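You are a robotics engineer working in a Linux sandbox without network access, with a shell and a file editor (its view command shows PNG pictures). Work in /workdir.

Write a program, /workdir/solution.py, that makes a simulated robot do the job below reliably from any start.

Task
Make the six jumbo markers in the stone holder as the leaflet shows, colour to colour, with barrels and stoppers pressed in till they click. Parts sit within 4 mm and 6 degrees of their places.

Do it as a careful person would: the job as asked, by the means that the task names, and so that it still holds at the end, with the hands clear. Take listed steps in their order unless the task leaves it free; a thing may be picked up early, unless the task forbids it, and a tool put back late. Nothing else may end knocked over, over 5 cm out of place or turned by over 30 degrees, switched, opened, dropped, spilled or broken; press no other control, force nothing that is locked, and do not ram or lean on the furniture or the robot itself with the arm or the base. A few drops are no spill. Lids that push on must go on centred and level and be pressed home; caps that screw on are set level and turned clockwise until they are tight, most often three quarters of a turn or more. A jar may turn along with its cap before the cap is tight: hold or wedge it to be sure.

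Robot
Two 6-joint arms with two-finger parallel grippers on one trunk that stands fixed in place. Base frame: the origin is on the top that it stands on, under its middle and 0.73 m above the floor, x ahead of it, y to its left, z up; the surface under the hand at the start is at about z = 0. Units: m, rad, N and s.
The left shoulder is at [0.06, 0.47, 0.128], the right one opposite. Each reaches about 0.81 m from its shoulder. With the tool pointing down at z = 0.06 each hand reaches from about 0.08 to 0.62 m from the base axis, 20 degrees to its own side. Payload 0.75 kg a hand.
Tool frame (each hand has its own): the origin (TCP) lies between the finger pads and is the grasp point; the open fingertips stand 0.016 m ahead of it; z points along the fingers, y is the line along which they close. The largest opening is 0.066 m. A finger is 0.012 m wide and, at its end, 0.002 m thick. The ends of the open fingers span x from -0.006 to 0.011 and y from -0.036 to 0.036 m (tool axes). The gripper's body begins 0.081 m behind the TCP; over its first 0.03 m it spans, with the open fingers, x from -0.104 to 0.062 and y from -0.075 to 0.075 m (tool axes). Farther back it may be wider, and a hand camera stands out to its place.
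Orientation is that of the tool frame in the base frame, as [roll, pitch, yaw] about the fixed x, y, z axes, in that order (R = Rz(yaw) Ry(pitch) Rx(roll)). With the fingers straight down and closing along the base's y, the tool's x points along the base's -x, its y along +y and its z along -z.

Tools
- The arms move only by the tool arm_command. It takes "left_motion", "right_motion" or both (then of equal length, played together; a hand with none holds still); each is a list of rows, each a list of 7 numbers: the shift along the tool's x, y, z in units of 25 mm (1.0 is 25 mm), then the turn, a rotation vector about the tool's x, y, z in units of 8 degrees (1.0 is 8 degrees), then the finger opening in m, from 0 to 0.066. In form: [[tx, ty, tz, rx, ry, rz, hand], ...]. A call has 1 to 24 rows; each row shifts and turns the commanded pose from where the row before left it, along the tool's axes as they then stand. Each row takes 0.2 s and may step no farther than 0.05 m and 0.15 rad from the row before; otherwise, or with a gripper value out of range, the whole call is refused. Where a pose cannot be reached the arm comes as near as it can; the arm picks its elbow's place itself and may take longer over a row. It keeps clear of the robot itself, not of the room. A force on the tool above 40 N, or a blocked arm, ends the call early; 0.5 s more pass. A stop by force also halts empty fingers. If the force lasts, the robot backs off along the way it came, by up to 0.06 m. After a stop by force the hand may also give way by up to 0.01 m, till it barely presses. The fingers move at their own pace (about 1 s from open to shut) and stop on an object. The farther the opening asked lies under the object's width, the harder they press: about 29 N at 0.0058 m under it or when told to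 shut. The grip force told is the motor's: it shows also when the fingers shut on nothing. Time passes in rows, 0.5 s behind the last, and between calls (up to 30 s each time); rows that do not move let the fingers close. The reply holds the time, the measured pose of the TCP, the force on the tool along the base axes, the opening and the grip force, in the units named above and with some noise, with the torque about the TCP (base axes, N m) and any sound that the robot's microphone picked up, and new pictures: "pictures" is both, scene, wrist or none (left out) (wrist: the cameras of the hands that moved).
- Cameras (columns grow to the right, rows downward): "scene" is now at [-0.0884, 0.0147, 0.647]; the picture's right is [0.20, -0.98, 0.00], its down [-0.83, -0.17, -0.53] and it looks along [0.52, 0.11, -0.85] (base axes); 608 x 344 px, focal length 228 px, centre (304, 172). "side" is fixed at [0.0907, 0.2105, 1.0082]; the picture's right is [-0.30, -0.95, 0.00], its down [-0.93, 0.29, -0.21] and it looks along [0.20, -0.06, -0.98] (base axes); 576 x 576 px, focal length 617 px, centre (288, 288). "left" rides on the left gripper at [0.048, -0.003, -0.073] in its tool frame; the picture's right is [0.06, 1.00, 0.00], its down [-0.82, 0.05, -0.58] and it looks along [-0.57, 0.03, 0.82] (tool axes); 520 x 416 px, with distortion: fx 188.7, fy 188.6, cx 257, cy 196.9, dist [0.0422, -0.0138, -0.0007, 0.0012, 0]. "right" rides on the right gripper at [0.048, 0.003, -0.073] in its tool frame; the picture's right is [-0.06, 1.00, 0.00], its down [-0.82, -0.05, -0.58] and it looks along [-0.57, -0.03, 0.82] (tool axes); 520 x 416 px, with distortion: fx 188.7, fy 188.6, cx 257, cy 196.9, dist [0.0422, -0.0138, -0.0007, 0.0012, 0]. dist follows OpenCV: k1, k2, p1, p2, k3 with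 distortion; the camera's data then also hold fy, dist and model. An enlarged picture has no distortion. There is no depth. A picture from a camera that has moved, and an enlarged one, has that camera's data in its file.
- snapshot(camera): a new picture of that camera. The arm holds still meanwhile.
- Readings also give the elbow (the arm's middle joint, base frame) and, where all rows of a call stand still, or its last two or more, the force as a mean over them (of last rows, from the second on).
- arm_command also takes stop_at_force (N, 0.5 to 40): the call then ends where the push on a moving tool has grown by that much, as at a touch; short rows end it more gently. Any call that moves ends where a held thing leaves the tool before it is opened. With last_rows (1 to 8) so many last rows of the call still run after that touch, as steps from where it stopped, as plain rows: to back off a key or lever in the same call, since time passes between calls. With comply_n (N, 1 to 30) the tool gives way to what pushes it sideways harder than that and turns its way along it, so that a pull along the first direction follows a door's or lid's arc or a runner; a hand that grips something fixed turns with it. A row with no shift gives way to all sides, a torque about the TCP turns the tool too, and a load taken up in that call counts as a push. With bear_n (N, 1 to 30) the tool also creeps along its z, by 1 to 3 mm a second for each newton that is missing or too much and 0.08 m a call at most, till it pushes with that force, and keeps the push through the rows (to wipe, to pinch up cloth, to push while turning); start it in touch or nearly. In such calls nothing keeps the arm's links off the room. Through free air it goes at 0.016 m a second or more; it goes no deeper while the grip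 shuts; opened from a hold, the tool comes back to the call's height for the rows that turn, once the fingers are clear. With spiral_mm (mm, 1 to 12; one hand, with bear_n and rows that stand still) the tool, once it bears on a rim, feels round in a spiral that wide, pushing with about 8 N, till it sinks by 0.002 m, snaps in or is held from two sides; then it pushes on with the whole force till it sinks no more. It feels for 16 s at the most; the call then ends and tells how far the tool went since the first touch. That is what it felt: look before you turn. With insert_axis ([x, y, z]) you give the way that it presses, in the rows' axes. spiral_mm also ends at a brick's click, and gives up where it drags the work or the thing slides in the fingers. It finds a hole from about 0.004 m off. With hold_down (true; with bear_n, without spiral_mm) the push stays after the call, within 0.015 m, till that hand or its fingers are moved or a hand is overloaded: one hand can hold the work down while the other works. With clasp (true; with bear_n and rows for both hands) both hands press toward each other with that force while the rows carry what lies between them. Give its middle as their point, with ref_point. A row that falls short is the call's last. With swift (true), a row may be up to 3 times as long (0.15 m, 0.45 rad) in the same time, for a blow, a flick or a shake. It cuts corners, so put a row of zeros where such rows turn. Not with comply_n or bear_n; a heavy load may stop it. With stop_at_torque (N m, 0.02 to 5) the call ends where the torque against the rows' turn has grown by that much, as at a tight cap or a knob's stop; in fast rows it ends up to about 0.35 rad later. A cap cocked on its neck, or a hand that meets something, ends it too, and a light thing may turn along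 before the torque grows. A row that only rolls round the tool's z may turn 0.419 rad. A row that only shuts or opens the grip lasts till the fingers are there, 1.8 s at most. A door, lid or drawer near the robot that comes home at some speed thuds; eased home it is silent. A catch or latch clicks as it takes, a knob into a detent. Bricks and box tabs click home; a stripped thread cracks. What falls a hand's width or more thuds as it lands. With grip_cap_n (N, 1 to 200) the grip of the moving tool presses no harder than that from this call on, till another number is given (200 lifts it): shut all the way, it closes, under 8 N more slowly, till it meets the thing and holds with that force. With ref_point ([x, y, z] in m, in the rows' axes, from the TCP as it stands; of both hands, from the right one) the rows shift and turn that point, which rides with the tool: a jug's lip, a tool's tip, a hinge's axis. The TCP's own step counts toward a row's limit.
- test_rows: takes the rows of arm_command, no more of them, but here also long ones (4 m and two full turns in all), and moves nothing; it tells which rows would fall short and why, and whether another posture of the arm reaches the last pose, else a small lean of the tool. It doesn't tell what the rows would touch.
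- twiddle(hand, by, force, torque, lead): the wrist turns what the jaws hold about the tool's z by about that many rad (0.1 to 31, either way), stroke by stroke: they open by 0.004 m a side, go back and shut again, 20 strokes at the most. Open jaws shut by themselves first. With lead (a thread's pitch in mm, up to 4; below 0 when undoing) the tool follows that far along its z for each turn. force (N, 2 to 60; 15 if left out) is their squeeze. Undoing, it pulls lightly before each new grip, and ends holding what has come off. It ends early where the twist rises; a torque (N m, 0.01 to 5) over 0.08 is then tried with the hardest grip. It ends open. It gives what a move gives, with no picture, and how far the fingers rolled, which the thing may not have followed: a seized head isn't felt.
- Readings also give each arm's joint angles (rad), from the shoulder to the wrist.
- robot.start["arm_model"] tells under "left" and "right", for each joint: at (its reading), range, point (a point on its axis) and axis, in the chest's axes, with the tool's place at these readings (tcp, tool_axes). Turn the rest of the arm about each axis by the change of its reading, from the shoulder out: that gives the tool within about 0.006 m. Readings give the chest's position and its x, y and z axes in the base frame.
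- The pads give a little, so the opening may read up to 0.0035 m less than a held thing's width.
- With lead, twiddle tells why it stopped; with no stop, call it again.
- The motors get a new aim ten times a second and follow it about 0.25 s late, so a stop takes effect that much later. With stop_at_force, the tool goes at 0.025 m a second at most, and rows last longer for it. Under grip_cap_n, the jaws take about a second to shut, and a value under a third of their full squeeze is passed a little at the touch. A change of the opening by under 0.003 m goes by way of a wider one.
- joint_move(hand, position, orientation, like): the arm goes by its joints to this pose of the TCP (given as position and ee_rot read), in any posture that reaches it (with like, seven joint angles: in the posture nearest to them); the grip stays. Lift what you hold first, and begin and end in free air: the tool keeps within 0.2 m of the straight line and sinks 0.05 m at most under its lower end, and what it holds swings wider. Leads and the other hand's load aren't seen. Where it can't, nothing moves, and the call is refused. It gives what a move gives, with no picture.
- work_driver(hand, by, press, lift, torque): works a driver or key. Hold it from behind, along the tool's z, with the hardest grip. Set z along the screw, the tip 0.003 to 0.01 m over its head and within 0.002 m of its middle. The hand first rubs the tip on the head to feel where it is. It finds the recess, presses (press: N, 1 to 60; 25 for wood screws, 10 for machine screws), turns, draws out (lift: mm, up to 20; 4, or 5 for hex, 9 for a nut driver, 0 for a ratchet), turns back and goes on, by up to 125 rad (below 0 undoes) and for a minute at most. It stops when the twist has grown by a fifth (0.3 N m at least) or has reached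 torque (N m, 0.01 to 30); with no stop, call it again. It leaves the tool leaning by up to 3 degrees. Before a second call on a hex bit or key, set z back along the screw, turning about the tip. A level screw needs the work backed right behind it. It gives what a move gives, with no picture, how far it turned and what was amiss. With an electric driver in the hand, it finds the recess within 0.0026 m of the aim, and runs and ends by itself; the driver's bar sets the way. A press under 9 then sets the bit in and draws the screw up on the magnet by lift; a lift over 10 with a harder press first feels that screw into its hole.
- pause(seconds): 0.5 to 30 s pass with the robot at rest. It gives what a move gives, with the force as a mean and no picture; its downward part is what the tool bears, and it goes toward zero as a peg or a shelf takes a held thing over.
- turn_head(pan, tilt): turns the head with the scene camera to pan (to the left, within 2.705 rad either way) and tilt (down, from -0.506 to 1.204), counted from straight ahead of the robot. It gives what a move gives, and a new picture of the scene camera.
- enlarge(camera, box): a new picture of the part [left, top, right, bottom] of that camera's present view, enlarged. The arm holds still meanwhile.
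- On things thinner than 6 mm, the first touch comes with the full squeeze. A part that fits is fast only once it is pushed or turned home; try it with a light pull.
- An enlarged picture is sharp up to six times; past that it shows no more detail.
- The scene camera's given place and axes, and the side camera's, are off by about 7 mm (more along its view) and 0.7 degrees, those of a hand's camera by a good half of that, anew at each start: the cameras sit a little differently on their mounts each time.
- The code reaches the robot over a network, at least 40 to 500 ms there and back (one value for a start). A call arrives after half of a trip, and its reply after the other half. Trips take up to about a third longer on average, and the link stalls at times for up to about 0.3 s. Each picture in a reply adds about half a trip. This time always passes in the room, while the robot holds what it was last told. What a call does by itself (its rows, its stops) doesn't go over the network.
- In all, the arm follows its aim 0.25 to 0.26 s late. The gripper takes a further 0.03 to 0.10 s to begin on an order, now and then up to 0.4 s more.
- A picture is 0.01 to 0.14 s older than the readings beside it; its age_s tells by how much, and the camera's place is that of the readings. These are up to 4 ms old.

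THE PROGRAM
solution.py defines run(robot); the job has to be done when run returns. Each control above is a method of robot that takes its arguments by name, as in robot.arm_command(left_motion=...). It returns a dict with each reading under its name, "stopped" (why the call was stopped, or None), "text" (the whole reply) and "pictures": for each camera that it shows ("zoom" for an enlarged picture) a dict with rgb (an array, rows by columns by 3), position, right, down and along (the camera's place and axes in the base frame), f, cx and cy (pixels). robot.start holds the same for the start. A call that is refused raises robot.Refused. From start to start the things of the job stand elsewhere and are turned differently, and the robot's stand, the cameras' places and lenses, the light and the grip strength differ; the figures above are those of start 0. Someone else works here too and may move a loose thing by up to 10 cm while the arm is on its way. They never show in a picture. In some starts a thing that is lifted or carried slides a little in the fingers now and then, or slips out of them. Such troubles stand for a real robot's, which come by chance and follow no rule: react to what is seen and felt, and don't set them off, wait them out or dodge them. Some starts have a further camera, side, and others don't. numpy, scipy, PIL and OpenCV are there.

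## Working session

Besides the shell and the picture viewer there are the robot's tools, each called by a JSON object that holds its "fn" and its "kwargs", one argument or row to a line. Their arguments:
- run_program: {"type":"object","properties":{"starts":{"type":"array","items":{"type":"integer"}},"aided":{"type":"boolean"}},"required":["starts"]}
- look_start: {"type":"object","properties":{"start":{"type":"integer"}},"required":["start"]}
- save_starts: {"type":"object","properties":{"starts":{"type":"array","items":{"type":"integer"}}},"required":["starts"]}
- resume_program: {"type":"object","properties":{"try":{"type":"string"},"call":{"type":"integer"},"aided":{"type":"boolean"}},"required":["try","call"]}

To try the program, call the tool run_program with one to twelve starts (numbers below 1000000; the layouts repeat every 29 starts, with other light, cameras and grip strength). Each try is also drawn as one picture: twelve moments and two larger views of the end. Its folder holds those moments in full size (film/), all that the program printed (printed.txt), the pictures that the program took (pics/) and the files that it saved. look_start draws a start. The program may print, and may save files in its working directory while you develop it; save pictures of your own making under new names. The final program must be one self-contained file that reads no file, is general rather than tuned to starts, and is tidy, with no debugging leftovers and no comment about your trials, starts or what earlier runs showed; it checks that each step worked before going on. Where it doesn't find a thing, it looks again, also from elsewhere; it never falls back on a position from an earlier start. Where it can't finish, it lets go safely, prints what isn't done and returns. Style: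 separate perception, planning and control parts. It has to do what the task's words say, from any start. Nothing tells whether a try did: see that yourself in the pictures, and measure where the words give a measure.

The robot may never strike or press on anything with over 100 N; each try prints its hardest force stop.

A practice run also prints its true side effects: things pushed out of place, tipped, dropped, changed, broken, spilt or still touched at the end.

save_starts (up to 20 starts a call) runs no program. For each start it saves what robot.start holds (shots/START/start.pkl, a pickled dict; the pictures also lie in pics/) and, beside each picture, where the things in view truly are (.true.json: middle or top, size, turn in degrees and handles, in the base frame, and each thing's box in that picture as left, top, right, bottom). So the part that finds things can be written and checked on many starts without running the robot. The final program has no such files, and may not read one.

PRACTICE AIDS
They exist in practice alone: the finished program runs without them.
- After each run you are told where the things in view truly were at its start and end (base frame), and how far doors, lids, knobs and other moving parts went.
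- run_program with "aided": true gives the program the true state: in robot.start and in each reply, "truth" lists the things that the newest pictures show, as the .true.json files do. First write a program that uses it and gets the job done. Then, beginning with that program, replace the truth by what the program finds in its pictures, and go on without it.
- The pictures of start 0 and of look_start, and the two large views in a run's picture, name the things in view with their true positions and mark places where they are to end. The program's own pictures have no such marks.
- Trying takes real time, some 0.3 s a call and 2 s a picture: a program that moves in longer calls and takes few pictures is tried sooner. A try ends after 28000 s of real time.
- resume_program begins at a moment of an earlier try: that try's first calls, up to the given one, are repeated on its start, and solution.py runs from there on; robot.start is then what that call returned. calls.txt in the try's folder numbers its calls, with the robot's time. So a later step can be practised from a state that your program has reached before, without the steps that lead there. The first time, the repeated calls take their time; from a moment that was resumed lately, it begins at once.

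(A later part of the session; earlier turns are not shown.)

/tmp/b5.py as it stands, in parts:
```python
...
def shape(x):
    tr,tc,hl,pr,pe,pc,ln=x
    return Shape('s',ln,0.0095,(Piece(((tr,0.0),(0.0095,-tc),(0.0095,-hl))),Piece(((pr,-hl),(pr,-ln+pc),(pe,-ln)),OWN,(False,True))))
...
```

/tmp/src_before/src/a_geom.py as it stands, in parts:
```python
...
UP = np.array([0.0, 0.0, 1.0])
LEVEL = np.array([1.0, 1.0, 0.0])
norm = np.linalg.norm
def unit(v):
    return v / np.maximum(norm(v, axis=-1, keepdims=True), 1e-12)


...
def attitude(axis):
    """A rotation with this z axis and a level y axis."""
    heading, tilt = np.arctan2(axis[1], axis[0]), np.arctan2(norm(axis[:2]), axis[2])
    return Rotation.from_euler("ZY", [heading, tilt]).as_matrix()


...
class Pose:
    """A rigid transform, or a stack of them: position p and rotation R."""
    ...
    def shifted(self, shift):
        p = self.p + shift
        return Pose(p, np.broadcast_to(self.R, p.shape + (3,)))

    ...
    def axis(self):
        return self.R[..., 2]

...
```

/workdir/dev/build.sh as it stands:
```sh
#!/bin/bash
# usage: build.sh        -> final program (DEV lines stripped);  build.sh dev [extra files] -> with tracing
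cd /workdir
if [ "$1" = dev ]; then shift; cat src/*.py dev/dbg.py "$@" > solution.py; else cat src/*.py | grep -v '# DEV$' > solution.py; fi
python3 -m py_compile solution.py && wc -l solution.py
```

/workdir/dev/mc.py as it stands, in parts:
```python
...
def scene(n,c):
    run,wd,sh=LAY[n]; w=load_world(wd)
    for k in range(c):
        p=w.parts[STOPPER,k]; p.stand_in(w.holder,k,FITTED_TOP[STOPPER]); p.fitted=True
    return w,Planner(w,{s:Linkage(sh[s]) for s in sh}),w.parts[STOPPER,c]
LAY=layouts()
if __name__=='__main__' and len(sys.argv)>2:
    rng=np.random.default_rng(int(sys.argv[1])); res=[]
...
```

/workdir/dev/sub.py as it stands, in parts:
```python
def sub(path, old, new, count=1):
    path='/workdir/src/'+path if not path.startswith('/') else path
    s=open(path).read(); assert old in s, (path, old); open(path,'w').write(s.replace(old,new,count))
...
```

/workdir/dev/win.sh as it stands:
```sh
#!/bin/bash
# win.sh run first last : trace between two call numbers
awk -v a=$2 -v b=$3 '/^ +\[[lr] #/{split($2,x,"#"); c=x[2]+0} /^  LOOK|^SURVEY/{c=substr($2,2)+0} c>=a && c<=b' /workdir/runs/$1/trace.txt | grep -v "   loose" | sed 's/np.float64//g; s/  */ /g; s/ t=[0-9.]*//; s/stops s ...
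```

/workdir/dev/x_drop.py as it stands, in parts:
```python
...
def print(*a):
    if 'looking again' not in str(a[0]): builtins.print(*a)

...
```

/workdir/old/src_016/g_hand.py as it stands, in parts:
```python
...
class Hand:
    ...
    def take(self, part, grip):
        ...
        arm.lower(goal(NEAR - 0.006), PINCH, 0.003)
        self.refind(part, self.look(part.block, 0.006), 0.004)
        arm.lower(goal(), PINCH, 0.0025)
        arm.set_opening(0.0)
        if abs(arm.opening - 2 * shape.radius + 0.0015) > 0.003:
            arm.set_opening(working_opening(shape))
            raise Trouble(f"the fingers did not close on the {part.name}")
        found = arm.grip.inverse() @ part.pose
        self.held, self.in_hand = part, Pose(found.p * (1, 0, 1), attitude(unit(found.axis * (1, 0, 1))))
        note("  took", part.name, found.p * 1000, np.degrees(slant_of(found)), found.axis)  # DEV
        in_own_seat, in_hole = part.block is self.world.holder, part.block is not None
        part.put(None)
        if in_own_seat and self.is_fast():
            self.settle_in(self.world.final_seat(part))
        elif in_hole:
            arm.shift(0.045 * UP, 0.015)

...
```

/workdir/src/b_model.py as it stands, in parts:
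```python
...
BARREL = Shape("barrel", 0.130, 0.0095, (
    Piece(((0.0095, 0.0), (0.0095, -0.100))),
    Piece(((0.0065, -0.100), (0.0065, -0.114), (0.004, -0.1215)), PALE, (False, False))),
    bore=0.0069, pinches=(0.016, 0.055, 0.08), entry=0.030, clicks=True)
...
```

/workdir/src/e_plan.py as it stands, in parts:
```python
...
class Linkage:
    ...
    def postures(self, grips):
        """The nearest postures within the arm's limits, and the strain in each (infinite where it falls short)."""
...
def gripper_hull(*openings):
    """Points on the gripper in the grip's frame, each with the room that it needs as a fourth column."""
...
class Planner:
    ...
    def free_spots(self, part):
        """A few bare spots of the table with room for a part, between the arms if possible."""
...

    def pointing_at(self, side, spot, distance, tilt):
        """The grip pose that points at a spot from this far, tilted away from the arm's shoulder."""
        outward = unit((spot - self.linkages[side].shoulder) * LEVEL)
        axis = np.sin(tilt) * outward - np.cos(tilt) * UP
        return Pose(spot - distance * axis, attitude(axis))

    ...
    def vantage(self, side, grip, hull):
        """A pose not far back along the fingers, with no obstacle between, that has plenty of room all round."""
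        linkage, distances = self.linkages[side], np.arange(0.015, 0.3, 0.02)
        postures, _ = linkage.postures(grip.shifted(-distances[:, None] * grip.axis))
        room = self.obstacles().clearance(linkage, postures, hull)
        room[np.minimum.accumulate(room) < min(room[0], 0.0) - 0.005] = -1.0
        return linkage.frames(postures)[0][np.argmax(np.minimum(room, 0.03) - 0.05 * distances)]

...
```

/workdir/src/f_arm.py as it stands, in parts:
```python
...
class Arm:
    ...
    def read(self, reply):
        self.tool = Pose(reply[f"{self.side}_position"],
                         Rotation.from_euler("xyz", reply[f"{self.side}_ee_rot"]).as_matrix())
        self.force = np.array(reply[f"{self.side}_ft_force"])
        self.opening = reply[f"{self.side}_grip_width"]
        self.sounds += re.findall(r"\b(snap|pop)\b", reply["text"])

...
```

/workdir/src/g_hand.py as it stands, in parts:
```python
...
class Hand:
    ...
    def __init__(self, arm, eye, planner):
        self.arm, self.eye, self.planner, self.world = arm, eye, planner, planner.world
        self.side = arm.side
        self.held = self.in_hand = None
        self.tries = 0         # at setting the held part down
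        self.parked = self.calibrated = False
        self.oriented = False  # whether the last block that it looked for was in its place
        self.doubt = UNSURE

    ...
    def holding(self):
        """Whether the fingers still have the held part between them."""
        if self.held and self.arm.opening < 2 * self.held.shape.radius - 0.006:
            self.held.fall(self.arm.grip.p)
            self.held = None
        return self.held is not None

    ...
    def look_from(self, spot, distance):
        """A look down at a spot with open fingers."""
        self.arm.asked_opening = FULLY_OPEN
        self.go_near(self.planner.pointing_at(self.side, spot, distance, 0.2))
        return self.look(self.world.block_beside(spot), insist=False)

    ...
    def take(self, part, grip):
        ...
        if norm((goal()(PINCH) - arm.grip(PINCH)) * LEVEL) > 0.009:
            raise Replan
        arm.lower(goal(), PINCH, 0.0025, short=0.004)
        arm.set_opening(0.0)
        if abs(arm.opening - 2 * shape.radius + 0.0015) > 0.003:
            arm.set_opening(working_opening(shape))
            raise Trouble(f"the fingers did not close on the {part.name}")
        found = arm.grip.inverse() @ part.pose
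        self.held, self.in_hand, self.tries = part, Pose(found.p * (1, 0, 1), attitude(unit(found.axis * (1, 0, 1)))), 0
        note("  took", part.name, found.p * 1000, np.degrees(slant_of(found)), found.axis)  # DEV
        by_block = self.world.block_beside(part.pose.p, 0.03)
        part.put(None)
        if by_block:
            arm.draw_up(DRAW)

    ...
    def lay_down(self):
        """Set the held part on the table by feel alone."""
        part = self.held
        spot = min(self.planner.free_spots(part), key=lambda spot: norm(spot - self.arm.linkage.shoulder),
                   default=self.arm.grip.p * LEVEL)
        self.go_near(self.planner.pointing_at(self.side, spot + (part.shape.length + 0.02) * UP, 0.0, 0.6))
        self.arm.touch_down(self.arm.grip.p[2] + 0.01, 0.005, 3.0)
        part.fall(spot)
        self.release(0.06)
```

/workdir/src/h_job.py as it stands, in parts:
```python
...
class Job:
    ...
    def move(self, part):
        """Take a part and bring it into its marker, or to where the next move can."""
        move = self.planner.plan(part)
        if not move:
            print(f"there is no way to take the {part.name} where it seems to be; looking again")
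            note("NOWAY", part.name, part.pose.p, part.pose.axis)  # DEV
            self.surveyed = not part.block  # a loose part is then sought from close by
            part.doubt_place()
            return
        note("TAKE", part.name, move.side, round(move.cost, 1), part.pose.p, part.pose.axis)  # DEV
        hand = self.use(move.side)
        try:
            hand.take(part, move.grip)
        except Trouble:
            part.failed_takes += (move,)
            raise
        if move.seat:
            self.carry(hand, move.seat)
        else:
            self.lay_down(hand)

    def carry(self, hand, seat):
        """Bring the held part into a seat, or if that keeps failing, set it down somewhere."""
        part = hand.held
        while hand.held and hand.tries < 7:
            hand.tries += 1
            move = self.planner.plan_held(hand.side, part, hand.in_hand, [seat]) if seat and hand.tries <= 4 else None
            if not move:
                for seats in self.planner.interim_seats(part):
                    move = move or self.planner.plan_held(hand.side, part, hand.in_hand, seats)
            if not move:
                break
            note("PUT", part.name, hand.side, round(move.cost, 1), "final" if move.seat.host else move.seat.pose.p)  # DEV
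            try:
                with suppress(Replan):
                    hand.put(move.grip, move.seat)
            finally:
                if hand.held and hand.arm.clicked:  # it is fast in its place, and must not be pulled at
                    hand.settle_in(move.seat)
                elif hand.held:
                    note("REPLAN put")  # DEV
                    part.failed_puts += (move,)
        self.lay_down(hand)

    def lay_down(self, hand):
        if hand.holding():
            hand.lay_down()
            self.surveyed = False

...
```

{"fn": "run_program", "kwargs": {
  "starts": [14,24,9,26]
}}

```text
start 14: the program ran to its end; ended at 326 s after 263 calls; force stops 0; side effects: none; picture: runs/031_start14/film.png
truly, at the start (base frame, m): stone marker holder middle [0.168, 0.178, 0.02], turned 144.0 degrees; red ink core middle [0.316, -0.162, 0.047], turned -89.0 degrees; orange ink core middle [0.364, -0.161, 0.047], turned -89.0 degrees; yellow ink core middle [0.314, -0.066, 0.047], turned -89.0 degrees; green ink core middle [0.363, -0.113, 0.047], turned -89.0 degrees; blue ink core middle [0.315, -0.114, 0.047], turned -89.0 degrees; purple ink core middle [0.362, -0.065, 0.047], turned -89.0 degrees; red marker barrel middle [0.348, 0.384, 0.071], turned -107.0 degrees; red end stopper middle [0.44, -0.109, 0.011], turned -57.0 degrees; orange marker barrel middle [0.316, 0.444, 0.071], turned -107.0 degrees; orange end stopper middle [0.354, -0.246, 0.01], turned -1.0 degrees; yellow marker barrel middle [0.334, 0.338, 0.071], turned -107.0 degrees; yellow end stopper middle [0.429, 0.1, 0.011], turned 43.0 degrees; green marker barrel middle [0.288, 0.352, 0.071], turned -107.0 degrees; green end stopper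 middle [0.194, 0.021, 0.011], turned -26.0 degrees; blue marker barrel middle [0.362, 0.43, 0.071], turned -107.0 degrees
truly, at the end (base frame, m): stone marker holder middle [0.168, 0.178, 0.02], turned 144.0 degrees; red ink core middle [0.316, -0.162, 0.047], turned -89.0 degrees; orange ink core middle [0.364, -0.161, 0.047], turned -89.0 degrees; yellow ink core middle [0.314, -0.066, 0.047], turned -89.0 degrees; green ink core middle [0.363, -0.113, 0.047], turned -89.0 degrees; blue ink core middle [0.315, -0.114, 0.047], turned -89.0 degrees; purple ink core middle [0.362, -0.065, 0.047], turned -89.0 degrees; red marker barrel middle [0.348, 0.384, 0.071], turned -107.0 degrees; red end stopper middle [0.44, -0.109, 0.011], turned -57.0 degrees; orange marker barrel middle [0.316, 0.444, 0.071], turned -107.0 degrees; orange end stopper middle [0.131, -0.144, 0.01], turned -101.0 degrees; yellow marker barrel middle [0.334, 0.338, 0.071], turned -107.0 degrees; yellow end stopper middle [0.429, 0.1, 0.011], turned 43.0 degrees; green marker barrel middle [0.288, 0.352, 0.071], turned -107.0 degrees; green end stopper middle [0.194, 0.021, 0.011], turned -26.0 degrees; blue marker barrel middle [0.362, 0.43, 0.071], turned -107.0 degrees
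orange stopper [ 0.36 -0.24  0.01] -> (array([ 0.14, -0.24,  0.01]), array([-0.93,  0.36,  0.  ]))
blue stopper [ 0.44 -0.18  0.01] -> (array([ 0.11, -0.05,  0.01]), array([-0.99,  0.16,  0.  ]))
purple stopper [ 0.13 -0.15  0.01] -> (array([ 0.07, -0.15,  0.01]), array([1.  , 0.01, 0.  ]))
orange stopper [ 0.14 -0.24  0.01] -> (array([ 0.12, -0.14,  0.01]), array([-0.98,  0.19,  0.  ]))
blue stopper [ 0.11 -0.05  0.01] -> (array([ 0.14, -0.24,  0.01]), array([-0.93,  0.37,  0.  ]))
purple stopper [ 0.07 -0.15  0.01] -> (array([ 0.13, -0.06,  0.01]), array([ 0.99, -0.15,  0.  ]))

start 24: the program crashed; ended at 156 s after 95 calls; force stops 0; side effects: none; picture: runs/031_start24/film.png
truly, at the start (base frame, m): stone marker holder middle [0.195, 0.139, 0.02], turned 164.0 degrees; red ink core middle [0.347, -0.153, 0.047], turned -90.0 degrees; orange ink core middle [0.395, -0.153, 0.047], turned -90.0 degrees; yellow ink core middle [0.347, -0.057, 0.047], turned -90.0 degrees; green ink core middle [0.395, -0.105, 0.047], turned -90.0 degrees; blue ink core middle [0.347, -0.105, 0.047], turned -90.0 degrees; purple ink core middle [0.395, -0.057, 0.047], turned -90.0 degrees; red marker barrel middle [0.294, 0.387, 0.071], turned -81.0 degrees; red end stopper middle [0.462, -0.175, 0.011], turned 168.0 degrees; orange marker barrel middle [0.239, 0.427, 0.071], turned -74.0 degrees; orange end stopper middle [0.284, 0.059, 0.01], turned -11.0 degrees; yellow marker barrel middle [0.301, 0.34, 0.071], turned -81.0 degrees; yellow end stopper middle [0.329, 0.017, 0.011], turned -24.0 degrees; green marker barrel middle [0.253, 0.332, 0.071], turned -81.0 degrees; green end stopper middle [0.286, -0.211, 0.011], turned 92.0 degrees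; blue marker barrel middle [0.286, 0.435, 0.071], turned -81.0 degrees
truly, at the end (base frame, m): stone marker holder middle [0.195, 0.139, 0.02], turned 164.0 degrees; red ink core middle [0.347, -0.153, 0.047], turned -90.0 degrees; orange ink core middle [0.395, -0.153, 0.047], turned -90.0 degrees; yellow ink core middle [0.347, -0.057, 0.047], turned -90.0 degrees; green ink core middle [0.395, -0.105, 0.047], turned -90.0 degrees; blue ink core middle [0.347, -0.105, 0.047], turned -90.0 degrees; purple ink core middle [0.395, -0.057, 0.047], turned -90.0 degrees; red marker barrel middle [0.294, 0.387, 0.071], turned -81.0 degrees; red end stopper middle [0.462, -0.175, 0.011], turned 168.0 degrees; orange marker barrel middle [0.239, 0.427, 0.071], turned -74.0 degrees; orange end stopper middle [0.284, 0.059, 0.01], turned -11.0 degrees; yellow marker barrel middle [0.301, 0.34, 0.071], turned -81.0 degrees; yellow end stopper middle [0.329, 0.017, 0.011], turned -24.0 degrees; green marker barrel middle [0.253, 0.332, 0.071], turned -81.0 degrees; green end stopper middle [0.286, -0.211, 0.011], turned 92.0 degrees; blue marker barrel middle [0.286, 0.435, 0.071], turned -81.0 degrees
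replan
there is no way to take the orange stopper where it seems to be; looking again
orange stopper [0.28 0.06 0.01] -> (array([0.28, 0.06, 0.01]), array([0.14, 0.99, 0.  ]))
the right arm stopped: out of reach
Traceback (most recent call last):
  File "solution.py", line 2243, in run
    try: _run(robot)
         ~~~~^^^^^^^
  File "solution.py", line 2159, in run
    job.work()
    ~~~~~~~~^^
  File "solution.py", line 2253, in work
    if not self.surveyed: self.survey()
                          ~~~~~~~~~~~^^
  File "solution.py", line 2007, in survey
    hand.park()
    ~~~~~~~~~^^
  File "solution.py", line 1747, in park
    self.go_near(Pose((ahead, self.arm.linkage.shoulder[1], 0.25), attitude([np.sin(0.5), 0.0, -np.cos(0.5)])))
    ~~~~~~~~~~~~^^^^^^^^^^^^^^^^^^^^^^^^^^^^^^^^^^^^^^^^^^^^^^^^^^^^^^^^^^^^^^^^^^^^^^^^^^^^^^^^^^^^^^^^^^^^^^^
  File "solution.py", line 1740, in go_near
    self.go(self.planner.vantage(self.side, grip, self.hull()))
    ~~~~~~~^^^^^^^^^^^^^^^^^^^^^^^^^^^^^^^^^^^^^^^^^^^^^^^^^^^^
  File "solution.py", line 1735, in go
    self.arm.follow(self.planner.route(self.side, self.arm.grip, grip, self.hull()))
    ~~~~~~~~~~~~~~~^^^^^^^^^^^^^^^^^^^^^^^^^^^^^^^^^^^^^^^^^^^^^^^^^^^^^^^^^^^^^^^^^
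  File "solution.py", line 1645, in follow
    self.command(*(tools[i] for i in range(1, len(tools.p))))
    ~~~~~~~~~~~~^^^^^^^^^^^^^^^^^^^^^^^^^^^^^^^^^^^^^^^^^^^^^
  File "solution.py", line 1619, in command
    raise Trouble(f"the {self.side} arm stopped: {reply['stopped'] or 'out of reach'}")
<run_path>.Trouble: the right arm stopped: out of reach

start 9: the program ran to its end; ended at 19 s after 16 calls; force stops 0; side effects: none; picture: runs/031_start9/film.png
truly, at the start (base frame, m): stone marker holder middle [0.283, 0.05, 0.02], turned -90.0 degrees; red ink core middle [0.284, -0.25, 0.047], turned -87.0 degrees; orange ink core middle [0.332, -0.248, 0.047], turned -87.0 degrees; yellow ink core middle [0.279, -0.154, 0.047], turned -87.0 degrees; green ink core middle [0.329, -0.2, 0.047], turned -87.0 degrees; blue ink core middle [0.281, -0.202, 0.047], turned -87.0 degrees; purple ink core middle [0.326, -0.152, 0.047], turned -87.0 degrees; red marker barrel middle [0.196, 0.308, 0.071], turned -127.0 degrees; red end stopper middle [0.208, -0.022, 0.011], turned -105.0 degrees; orange marker barrel middle [0.187, 0.375, 0.071], turned -127.0 degrees; orange end stopper middle [0.256, -0.313, 0.011], turned -33.0 degrees; yellow marker barrel middle [0.167, 0.27, 0.071], turned -127.0 degrees; yellow end stopper middle [0.347, -0.063, 0.011], turned -105.0 degrees; green marker barrel middle [0.129, 0.299, 0.071], turned -127.0 degrees; green end stopper middle [0.406, 0.03, 0.011], turned -19.0 degrees; blue marker barrel middle [0.225, 0.346, 0.071], turned -127.0 degrees
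truly, at the end (base frame, m): stone marker holder middle [0.283, 0.05, 0.02], turned -90.0 degrees; red ink core middle [0.284, -0.25, 0.047], turned -87.0 degrees; orange ink core middle [0.332, -0.248, 0.047], turned -87.0 degrees; yellow ink core middle [0.279, -0.154, 0.047], turned -87.0 degrees; green ink core middle [0.329, -0.2, 0.047], turned -87.0 degrees; blue ink core middle [0.281, -0.202, 0.047], turned -87.0 degrees; purple ink core middle [0.326, -0.152, 0.047], turned -87.0 degrees; red marker barrel middle [0.196, 0.308, 0.071], turned -127.0 degrees; red end stopper middle [0.208, -0.022, 0.011], turned -105.0 degrees; orange marker barrel middle [0.187, 0.375, 0.071], turned -127.0 degrees; orange end stopper middle [0.256, -0.313, 0.011], turned -33.0 degrees; yellow marker barrel middle [0.167, 0.27, 0.071], turned -127.0 degrees; yellow end stopper middle [0.347, -0.063, 0.011], turned -105.0 degrees; green marker barrel middle [0.129, 0.299, 0.071], turned -127.0 degrees; green end stopper middle [0.406, 0.03, 0.011], turned -19.0 degrees; blue marker barrel middle [0.225, 0.346, 0.071], turned -127.0 degrees
there is no way to take the purple stopper where it seems to be; looking again
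purple stopper [ 0.32 -0.1   0.01] -> None

start 26: the program ran to its end; ended at 66 s after 59 calls; force stops 0; side effects: none; picture: runs/031_start26/film.png
truly, at the start (base frame, m): stone marker holder middle [0.173, 0.182, 0.02], turned 148.0 degrees; red ink core middle [0.348, -0.122, 0.047], turned -84.0 degrees; orange ink core middle [0.396, -0.117, 0.047], turned -84.0 degrees; yellow ink core middle [0.338, -0.027, 0.047], turned -84.0 degrees; green ink core middle [0.391, -0.07, 0.047], turned -84.0 degrees; blue ink core middle [0.343, -0.074, 0.047], turned -84.0 degrees; purple ink core middle [0.386, -0.022, 0.047], turned -84.0 degrees; red marker barrel middle [0.406, 0.329, 0.071], turned -84.0 degrees; red end stopper middle [0.414, 0.045, 0.011], turned -43.0 degrees; orange marker barrel middle [0.354, 0.373, 0.071], turned -84.0 degrees; orange end stopper middle [0.367, 0.121, 0.011], turned 104.0 degrees; yellow marker barrel middle [0.411, 0.282, 0.071], turned -84.0 degrees; yellow end stopper middle [0.46, -0.163, 0.011], turned -51.0 degrees; green marker barrel middle [0.363, 0.277, 0.071], turned -84.0 degrees; green end stopper middle [0.18, 0.046, 0.011], turned 77.0 degrees; blue marker barrel middle [0.402, 0.377, 0.071], turned -84.0 degrees
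truly, at the end (base frame, m): stone marker holder middle [0.173, 0.182, 0.02], turned 148.0 degrees; red ink core middle [0.348, -0.122, 0.047], turned -84.0 degrees; orange ink core middle [0.396, -0.117, 0.047], turned -84.0 degrees; yellow ink core middle [0.338, -0.027, 0.047], turned -84.0 degrees; green ink core middle [0.391, -0.07, 0.047], turned -84.0 degrees; blue ink core middle [0.343, -0.074, 0.047], turned -84.0 degrees; purple ink core middle [0.386, -0.022, 0.047], turned -84.0 degrees; red marker barrel middle [0.406, 0.329, 0.071], turned -84.0 degrees; red end stopper middle [0.414, 0.045, 0.011], turned -43.0 degrees; orange marker barrel middle [0.354, 0.373, 0.071], turned -84.0 degrees; orange end stopper middle [0.367, 0.121, 0.011], turned 104.0 degrees; yellow marker barrel middle [0.411, 0.282, 0.071], turned -84.0 degrees; yellow end stopper middle [0.46, -0.163, 0.011], turned -51.0 degrees; green marker barrel middle [0.363, 0.277, 0.071], turned -84.0 degrees; green end stopper middle [0.18, 0.046, 0.011], turned 77.0 degrees; blue marker barrel middle [0.402, 0.377, 0.071], turned -84.0 degrees
there is no way to take the blue stopper where it seems to be; looking again
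blue stopper [ 0.29 -0.19  0.01] -> (array([ 0.29, -0.19,  0.01]), array([ 0.04, -1.  ,  0.  ]))
blue stopper [ 0.29 -0.19  0.01] -> (array([ 0.1 , -0.19,  0.01]), array([ 1.  , -0.09,  0.  ]))
```

```bash
cd /workdir; dev/build.sh dev; grep -v "   loose" runs/031_start24/trace.txt | sed 's/np.float64//g; s/  */ /g' | grep -v "found\|block" | tail -n +12 | cut -c1-330 | awk '/out of reach|TAKE|took|eased|SURVEY/||NR>62' | head -90
```

```text
2244 solution.py
SURVEY #24
TAKE blue stopper right 0.9 [ 0.37 -0.23 0.01] [ 0.03 1. -0. ]
 eased [0. 0.] 5.746625515343119 5.746625515343119
 took blue stopper [-1.73 12.07 13.27] -118.69123614382188 [0. 1. 0.]
 [r #55 t=87.7 n=1 p=[ 158.9 -216. 20.9] e=[ 4.64 -0.21 4.92] a=1.3 f=[2. 0.2 2.2] w=19.8] right hand out of reach, approached as far as the arm can: row 1 (row 1: the arm can't take that pose from this posture; short by 0.004 m and 0.0 rad)
 [r #56 t=89.0 n=10 p=[ 157.7 -217.2 19.9] e=[ -1.2 -1.2 -244.1] a=0.5 f=[0.6 0.7 0.6] w=19.8] right hand out of reach, approached as far as the arm can: row 1 (row 1: the arm can't take that pose from this posture; short by 0.027 m and 0.122 rad)
 [r #60 t=98.3 n=1 p=[ 186.6 -183.8 66.2] e=[ 1.3 -0.5 -2.54] a=0.4 f=[-1. -3.3 0.5] w=19.8] 
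 [r #61 t=99.4 n=1 p=[ 184.9 -183.1 66.1] e=[ 1.04 -3.29 -2.65] a=0.7 f=[-2.8 -4.5 0.5] w=19.8] 
 LOOK #62 right span 0.016
 held kept blue stopper 12 0.15 [ 0.19 2.1 15.82] -120.36 [-17.93 1.97 5.21]
 held moved blue stopper 21 0.36 [10.78 3. 4.26] -125.35 [-6.35 3.02 -7.89]
REPLAN put
PUT blue stopper right 0.1 [ 0.15 -0.14 0.01]
 [r #63 t=102.0 n=1 p=[ 186.3 -183.7 66.4] e=[ 1.4 -0.6 -3.24] a=0.4 f=[-0.5 -1.3 -1. ] w=19.8] 
 [r #64 t=104.2 n=7 p=[ 164.1 -100.8 66.3] e=[ 1.18 -4.07 -3.36] a=1.0 f=[-1.7 -8.1 -0.9] w=19.8] 
 LOOK #65 right span 0.016
 held kept blue stopper 12 0.16 [ 0.84 0.62 14.53] -121.32 [-17.1 0.41 3.62]
 held moved blue stopper 21 0.34 [8.82 4.72 7.26] -96.54 [-12.04 4.66 4.86]
REPLAN put
PUT blue stopper right 0.2 [ 0.15 -0.22 0.01]
 [r #66 t=107.1 n=1 p=[ 167.4 -101.4 66.5] e=[ 3.3 -0.6 -3.32] a=0.5 f=[ 0.5 -1.6 0.8] w=19.8] 
 [r #67 t=108.6 n=3 p=[ 165.5 -169.3 62.1] e=[ 1.86 0.99 -7.73] a=1.5 f=[ 2. 6.6 -1.3] w=19.8] 
 LOOK #68 right span 0.016
 held kept blue stopper 12 0.16 [ 0.92 1.22 14.4 ] -121.47 [-16.99 1.07 3.43]
 held moved blue stopper 19 0.31 [8.74 2.16 7.86] -128.53 [-7.69 2.31 -5.22]
REPLAN put
PUT blue stopper right 0.2 [ 0.14 -0.14 0.01]
 [r #69 t=111.3 n=1 p=[ 167.1 -171.7 63.4] e=[ 1.6 -2.4 -4.99] a=0.5 f=[-1. -4.9 -1. ] w=19.8] 
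 [r #70 t=114.0 n=9 p=[ 184.7 -110. 65.5] e=[ 1.24 -3.81 -2.96] a=0.5 f=[-4.3 -8. -0.3] w=19.8] 
 LOOK #71 right span 0.016
 held kept blue stopper 12 0.16 [ 1.54 0.11 13.51] -121.49 [-16.37 -0.1 2.54]
 held moved blue stopper 22 0.37 [11.16 3.39 3.29] -125.33 [-5.97 3.22 -8.85]
REPLAN put
PUT blue stopper right 0.3 [ 0.07 -0.11 0.01]
 [r #72 t=116.7 n=1 p=[ 186.7 -110.3 65.9] e=[ 2. -0.3 -1.68] a=0.4 f=[1. 0.7 1.5] w=19.8] 
 [r #73 t=119.6 n=10 p=[ 123. -104.8 58.5] e=[ 5.16 -1.37 -9.14] a=1.2 f=[ 2.9 7.7 -1.7] w=19.8] 
 LOOK #74 right span 0.016
 held kept blue stopper 29 0.36 [-7.87 1.71 26.91] -123.48 [-25.38 1.65 15.33]
 held moved blue stopper 21 0.38 [ 3.6 5.4 15.5] -84.41 [-17.3 5.68 17.54]
REPLAN put
PUT blue stopper right 0.3 [ 0.14 -0.07 0.01]
 [r #75 t=122.3 n=1 p=[ 122.8 -108.2 59.6] e=[-0.2 -3.4 -8.55] a=1.0 f=[-1.2 -0.5 -2. ] w=19.8] 
 [r #76 t=124.7 n=8 p=[184.9 -35.3 63.7] e=[ 2.14 -3.02 -4.47] a=1.1 f=[-3.9 -9.3 -1.7] w=19.8] 
 LOOK #77 right span 0.016
 held kept blue stopper 16 0.25 [-3.3 5.08 20.87] -120.4 [-21.42 5.17 10.25]
 held moved blue stopper 21 0.34 [7.52 4.53 9.43] -93.78 [-13.44 4.57 8.04]
REPLAN put
 [r #78 t=126.8 n=1 p=[187.6 -36.1 63.6] e=[ 2.7 -0.8 -4.19] a=0.2 f=[-1.5 -4. -0.5] w=19.8] 
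 [r #79 t=132.2 n=22 p=[ 156.4 -215.8 67.7] e=[ 2.43 0.18 -3.08] a=0.6 f=[ 2. 4.1 -1. ] w=19.8] 
 [r #80 t=133.3 n=1 p=[ 156.9 -215.1 66.5] e=[2.93 0.88 0.72] a=0.5 f=[-0.2 1.6 3.9] w=19.8] 
 [r #81 t=134.5 n=1 p=[ 157.4 -215.2 61. ] e=[3.43 0.78 0.22] a=0.5 f=[-0.7 0.1 3.8] w=19.8] 
 [r #82 t=135.5 n=1 p=[ 157.6 -214.8 55.8] e=[3.63 1.18 0.02] a=0.5 f=[ 1.2 -0.3 3.2] w=19.8] 
 [r #83 t=136.6 n=1 p=[ 157.3 -214. 50.8] e=[3.33 1.98 0.02] a=0.6 f=[0.4 1.3 2.9] w=19.8] 
 [r #84 t=137.6 n=1 p=[ 157.4 -214.4 46. ] e=[3.43 1.58 0.22] a=0.5 f=[ 0.2 -0.4 2.9] w=19.8] 
 [r #85 t=138.8 n=1 p=[ 157.4 -215.1 41. ] e=[3.43 0.88 0.22] a=0.6 f=[1.8 0.7 3.5] w=19.8] 
 [r #86 t=140.0 n=1 p=[ 157.2 -215.4 35.9] e=[3.23 0.58 0.12] a=1.1 f=[1.3 0.1 2.3] w=19.8] 
 [r #87 t=141.1 n=1 p=[ 157. -215.2 31.3] e=[3.03 0.78 0.52] a=0.6 f=[1. 0.4 1.7] w=19.8] 
 [r #88 t=142.3 n=1 p=[ 156.4 -215.5 26.3] e=[2.43 0.48 0.52] a=0.4 f=[2. 0.5 2.8] w=19.8] 
 [r #89 t=143.6 n=1 p=[ 155.5 -214.3 21.8] e=[1.53 1.68 1.02] a=0.1 f=[2. 0.6 0.8] w=19.8] 
 [r #90 t=144.9 n=1 p=[ 155.8 -213.9 19.5] e=[1.83 2.08 3.72] a=0.3 f=[-0.3 -8.1 9.7] w=19.8] 
 [r #91 t=146.0 n=1 p=[ 156.1 -213.4 19.6] e=[2.13 2.58 1.12] a=0.1 f=[-0.5 0.2 1.3] w=19.8] 
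 [r #92 t=147.3 n=1 p=[ 156.6 -213.8 19.3] e=[2.63 2.18 0.82] a=0.5 f=[-0.1 0.6 0.1] w=33.7] 
 [r #93 t=148.5 n=2 p=[ 155.9 -215.5 18.1] e=[ 1.93 0.48 -60.38] a=0.7 f=[-0.1 3.9 -2. ] w=33.7] right hand out of reach, approached as far as the arm can: row 1 (row 1: the arm can't take that pose from this posture; short by 0.027 m and 0.0 rad)
 [r #94 t=151.8 n=10 p=[ 155.7 -216.6 257. ] e=[-0.2 -1.1 -6.97] a=0.9 f=[ 0.6 0.1 -3.9] w=33.7] 
 [r #95 t=156.1 n=17 p=[ 340.7 -459.9 259.1] e=[-2.2 2.4 -4.68] a=0.7 f=[-2.9 -0.3 -4.8] w=33.7] 
```

```bash
cd /workdir; export OMP_NUM_THREADS=1 OPENBLAS_NUM_THREADS=1; ls shots | head -3; python3 - <<'EOF'
import pickle,numpy as np,glob
np.set_printoptions(precision=3,suppress=True)
s=pickle.load(open(sorted(glob.glob('shots/*/start.pkl'))[0],'rb'))
m=s['arm_model']['right']
for k,v in m.items(): print(k,np.array(v).tolist())
EOF
dev/win.sh 031_start24 42 59 260; grep -h "out of reach" runs/0*/trace.txt | grep "\[[lr] " | sed 's/  */ /g; s/ t=[0-9.]*//; s/ e=.*w=/ w=/; s/approached as far as the arm can//' | cut -c1-200 | tail -40
```

```text
0
1
10
at [0.94073, 0.4653, 0.0, 0.94684, 0.00122, 1.74673, 0.93637]
range [[-3.05433, 3.05433], [-1.81514, 1.22173], [0.0, 0.0], [0.03491, 3.10669], [-3.05433, 3.05433], [-1.8326, 2.19911], [-3.05433, 3.05433]]
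point [[0.06, -0.47, -0.048], [0.06, -0.47, 0.0], [0.06, -0.47, 0.0], [0.1707, -0.3182, 0.2414], [0.287, -0.1587, 0.273], [0.3452, -0.0789, 0.2888], [0.3441, -0.0803, 0.1841]]
axis [[0.0, 0.0, 1.0], [-0.808, 0.5892, 0.0], [0.0, 0.0, 0.0], [-0.808, 0.5892, 0.0], [0.5818, 0.7978, 0.158], [-0.8081, 0.5891, 0.0012], [-0.0111, -0.0132, -0.9999]]
slides [False, False, False, False, False, False, False]
tcp [0.3431, -0.0815, 0.0891]
tool_axes [[-0.9999, -0.0036, 0.0104], [-0.0037, 0.9999, -0.0132], [-0.0103, -0.0132, -0.9999]]
 [r #42 n=3 p=[ 388.9 -240.3 81.7] e=[ 0.7 -1.2 -10.96] a=1.5 f=[-0.5 -0.4 -3.9] w=19.8] 
 [r #43 n=20 p=[ 157.6 -218.3 93.7] e=[ 3.34 -2.51 -2.28] a=1.0 f=[2.1 4.9 0.6] w=19.8] 
 [r #44 n=1 p=[ 157.3 -217.6 71.7] e=[ 3.04 -1.81 0.72] a=0.9 f=[0.5 0.7 2.4] w=19.8] 
 [r #45 n=1 p=[ 156.7 -218. 66.7] e=[ 2.44 -2.21 0.72] a=1.0 f=[0. 0. 3.] w=19.8] 
 [r #46 n=1 p=[ 156.9 -217.9 61.9] e=[ 2.64 -2.11 0.92] a=0.9 f=[1. 0.4 2.9] w=19.8] 
 [r #47 n=1 p=[ 157.4 -216.3 57. ] e=[ 3.14 -0.51 1.02] a=1.0 f=[ 0.8 -0.1 3.2] w=19.8] 
 [r #48 n=1 p=[ 157.1 -217.3 51.7] e=[ 2.84 -1.51 0.72] a=0.9 f=[ 0.8 -0.8 3.4] w=19.8] 
 [r #49 n=1 p=[ 157.5 -217.5 47.2] e=[ 3.24 -1.71 1.22] a=0.9 f=[-0.3 1. 4.5] w=19.8] 
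 [r #50 n=1 p=[ 157.6 -216.4 43.2] e=[ 3.34 -0.61 2.22] a=1.0 f=[ 0.2 -1. 2.8] w=19.8] 
 [r #51 n=1 p=[ 157.7 -215.8 37.6] e=[ 3.44 -0.01 1.62] a=1.1 f=[0.2 1.6 2.9] w=19.8] 
 [r #52 n=1 p=[ 158. -216.1 33. ] e=[ 3.74 -0.31 2.02] a=0.9 f=[1.6 0.8 2.8] w=19.8] 
 [r #53 n=1 p=[ 158.8 -215.6 27.6] e=[4.54 0.19 1.62] a=1.0 f=[2.4 0.7 3.3] w=19.8] 
 [r #54 n=1 p=[ 158.6 -216. 23.1] e=[ 4.34 -0.21 2.12] a=1.1 f=[1.6 0.4 3.8] w=19.8] 
 [r #55 n=1 p=[ 158.9 -216. 20.9] e=[ 4.64 -0.21 4.92] a=1.3 f=[2. 0.2 2.2] w=19.8] right hand out of reach, approached as far as the arm can: row 1 (row 1: the arm can't take that pose from this posture; short by 0.004 m and 0.0 rad)
 [r #56 n=10 p=[ 157.7 -217.2 19.9] e=[ -1.2 -1.2 -244.1] a=0.5 f=[0.6 0.7 0.6] w=19.8] right hand out of reach, approached as far as the arm can: row 1 (row 1: the arm can't take that pose from this posture; short by 0.027 m and 0.122 rad)
PUT blue stopper right 0.1 [ 0.14 -0.21 0.01]
 [r #57 n=2 p=[ 157.8 -223.9 64.3] e=[ 0.1 -6.7 -7.43] a=1.3 f=[-0.2 -0.2 -4.8] w=19.8] 
 [r #58 n=18 p=[ 185.3 -183.3 65.9] e=[ 1.43 -3.35 -2.87] a=0.4 f=[-3.2 -5.8 -0.3] w=19.8] 
 LOOK #59 right span 0.016
 held kept blue stopper 12 0.16 [ 0.73 1.16 14.98] -120.6 [-17.35 0.97 4.29]
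 held moved blue stopper 20 0.31 [9.54 4.24 6.35] -127.42 [-7.14 4.18 -6.42]
REPLAN put
PUT blue stopper right 0.1 [ 0.14 -0.21 0.01]
 [r #692 n=8 p=[-57.6 -68.2 391.7] w=33.9] right hand out of reach, : row 5 (row 5: the arm would meet the robot's body; short by 0.023 m and 0.035 rad)
 [r #705 n=7 p=[-42.8 -71.1 399.4] w=33.9] right hand out of reach, : row 3 (row 3: the arm would meet the robot's body; short by 0.004 m and 0.0 rad)
 [r #718 n=7 p=[-44.5 -69. 403. ] w=33.9] right hand out of reach, : row 3 (row 3: the arm would meet the robot's body; short by 0.007 m and 0.0 rad)
 [r #278 n=1 p=[ 104.1 -283.4 39. ] w=33.7] right hand out of reach, : row 1 (row 1: the arm would meet the robot's body; short by 0.003 m and 0.0 rad)
 [r #293 n=1 p=[ 102.8 -283.4 38.9] w=33.7] right hand out of reach, : row 1 (row 1: the arm would meet the robot's body; short by 0.005 m and 0.0 rad)
 [r #1264 n=11 p=[ 158.8 -341.2 599.6] w=10.9] right hand out of reach, : row 11 (row 11: joint 5 at its end (1 is at the shoulder); short by 0.012 m and 0.017 rad)
 [r #611 n=9 p=[ 68.7 -316.8 580.2] w=17.6] right hand out of reach, : row 9 (row 9: the arm is stretched; short by 0.009 m and 0.017 rad)
 [r #614 n=14 p=[ 205.7 -474.9 582.8] w=17.6] right hand out of reach, : row 2 (row 2: joint 5 at its end (1 is at the shoulder); short by 0.037 m and 0.07 rad)
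 [r #617 n=14 p=[ 207.7 -473.7 583.4] w=17.6] right hand out of reach, : row 2 (row 2: the arm is stretched; short by 0.031 m and 0.07 rad)
 [r #357 n=2 p=[104.1 208.7 237.9] w=27.1] right hand out of reach, : row 2 (row 2: the arm is stretched; short by 0.012 m and 0.0 rad)
 [r #55 n=1 p=[ 158.9 -216. 20.9] w=19.8] right hand out of reach, : row 1 (row 1: the arm can't take that pose from this posture; short by 0.004 m and 0.0 rad)
 [r #56 n=10 p=[ 157.7 -217.2 19.9] w=19.8] right hand out of reach, : row 1 (row 1: the arm can't take that pose from this posture; short by 0.027 m and 0.122 rad)
 [r #93 n=2 p=[ 155.9 -215.5 18.1] w=33.7] right hand out of reach, : row 1 (row 1: the arm can't take that pose from this posture; short by 0.027 m and 0.0 rad)
```

```bash
cd /workdir; export OMP_NUM_THREADS=1 OPENBLAS_NUM_THREADS=1; cat > /tmp/ed.py <<'EOF'
exec(open('dev/sub.py').read())
sub('h_job.py','''        if move.seat:
            self.carry(hand, move.seat)
        else:
            self.lay_down(hand)
''','''        self.carry(hand, move.seat)
''')
sub('h_job.py','''        self.lay_down(hand)

    def lay_down(self, hand):
        if hand.holding():
''','''        if hand.holding():
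''')
sub('h_job.py','''                    self.lay_down(hand)
''','''                    if hand.holding():
                        hand.lay_down()
''')
sub('h_job.py','''while hand.held and hand.tries < 7:''','''while hand.held and hand.tries < 7 and not hand.by_ends:''')
sub('g_hand.py','''        self.tries = 0         # at setting the held part down
''','''        self.by_ends = False   # whether the part is held by its two ends, and can only be laid down
        self.tries = 0         # at setting the held part down
''')
sub('g_hand.py','''        self.held, self.in_hand, self.tries = part, Pose(found.p * (1, 0, 1), attitude(unit(found.axis * (1, 0, 1)))), 0
''','''        self.held, self.in_hand = part, Pose(found.p * (1, 0, 1), attitude(unit(found.axis * (1, 0, 1))))
        self.by_ends, self.tries = abs(found.axis[1]) > 0.7, 0
''')
sub('g_hand.py','''self.planner.pointing_at(self.side, spot + (part.shape.length + 0.02) * UP, 0.0, 0.6)''','''self.planner.pointing_at(self.side, spot + (part.shape.length + 0.02) * UP, 0.0)''')
sub('g_hand.py','''self.planner.pointing_at(self.side, spot, distance, 0.2)''','''self.planner.pointing_at(self.side, spot, distance)''')
sub('e_plan.py','''    def pointing_at(self, side, spot, distance, tilt):
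        """The grip pose that points at a spot from this far, tilted away from the arm's shoulder."""
''','''    def pointing_at(self, side, spot, distance, tilt=0.2):
        """The grip pose that points down at a spot from this far, tilted away from the arm's shoulder."""
''')
EOF
python3 /tmp/ed.py; grep -n pointing_at src/*.py; cat > /tmp/a.py <<'EOF'
exec(open('/workdir/dev/mc.py').read().replace("__name__=='__main__'","False"))
out=[]
for n in range(29):
    w,pl,part=scene(n,0)
    for side in pl.linkages:
        L=pl.linkages[side]
        for p in (part,w.parts[BARREL,0]):
            sp=pl.free_spots(p)
            if not sp: print('none',n,p.name); continue
            spot=min(sp,key=lambda s:norm(s-L.shoulder))
            g=pl.vantage(side,pl.pointing_at(side,spot+(p.shape.length+.02)*UP,0.),gripper_hull(.019))
            low=g.shifted((.02-g.p[2])*UP); po,st=L.postures(low[None])
            out.append((norm((spot-L.shoulder)*LEVEL),po[0,4],st[0],norm((g.p-spot)*LEVEL)))
            if np.isinf(st[0]): print(n,side,p.name,spot,np.array(out[-1]))
print(np.percentile(np.array(out)[:,[0,1,3]],[0,10,50,90,100],axis=0))
EOF
python3 /tmp/a.py
```

```text
src/e_plan.py:338:    def pointing_at(self, side, spot, distance, tilt=0.2):
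src/g_hand.py:102:        self.go_near(self.planner.pointing_at(self.side, spot, distance))
src/g_hand.py:279:        self.go_near(self.planner.pointing_at(self.side, spot + (part.shape.length + 0.02) * UP, 0.0))
[[0.22 0.56 0.  ]
 [0.22 0.57 0.  ]
 [0.27 0.57 0.  ]
 [0.36 0.63 0.03]
 [0.65 1.09 0.09]]
```

```bash
cd /workdir && dev/build.sh dev && cp -r src old/src_032 && wc -l solution.py src/*.py && cat dev/build.sh && ls runs | tail -15
```

```text
2241 solution.py
  2241 solution.py
   102 src/a_geom.py
   235 src/b_model.py
   398 src/c_vision.py
   250 src/d1_survey.py
   189 src/d2_eye.py
   382 src/e_plan.py
   140 src/f_arm.py
   284 src/g_hand.py
   180 src/h_job.py
  4401 total
#!/bin/bash
# usage: build.sh        -> final program (DEV lines stripped);  build.sh dev [extra files] -> with tracing
cd /workdir
if [ "$1" = dev ]; then shift; cat src/*.py dev/dbg.py "$@" > solution.py; else cat src/*.py | grep -v '# DEV$' > solution.py; fi
python3 -m py_compile solution.py && wc -l solution.py
030_start3003
030_start3012
030_start3013
030_start3014
030_start3015
030_start3016
030_start3017
030_start3018
030_start3019
030_start3020
030_start3021
031_start14
031_start24
031_start26
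031_start9
```

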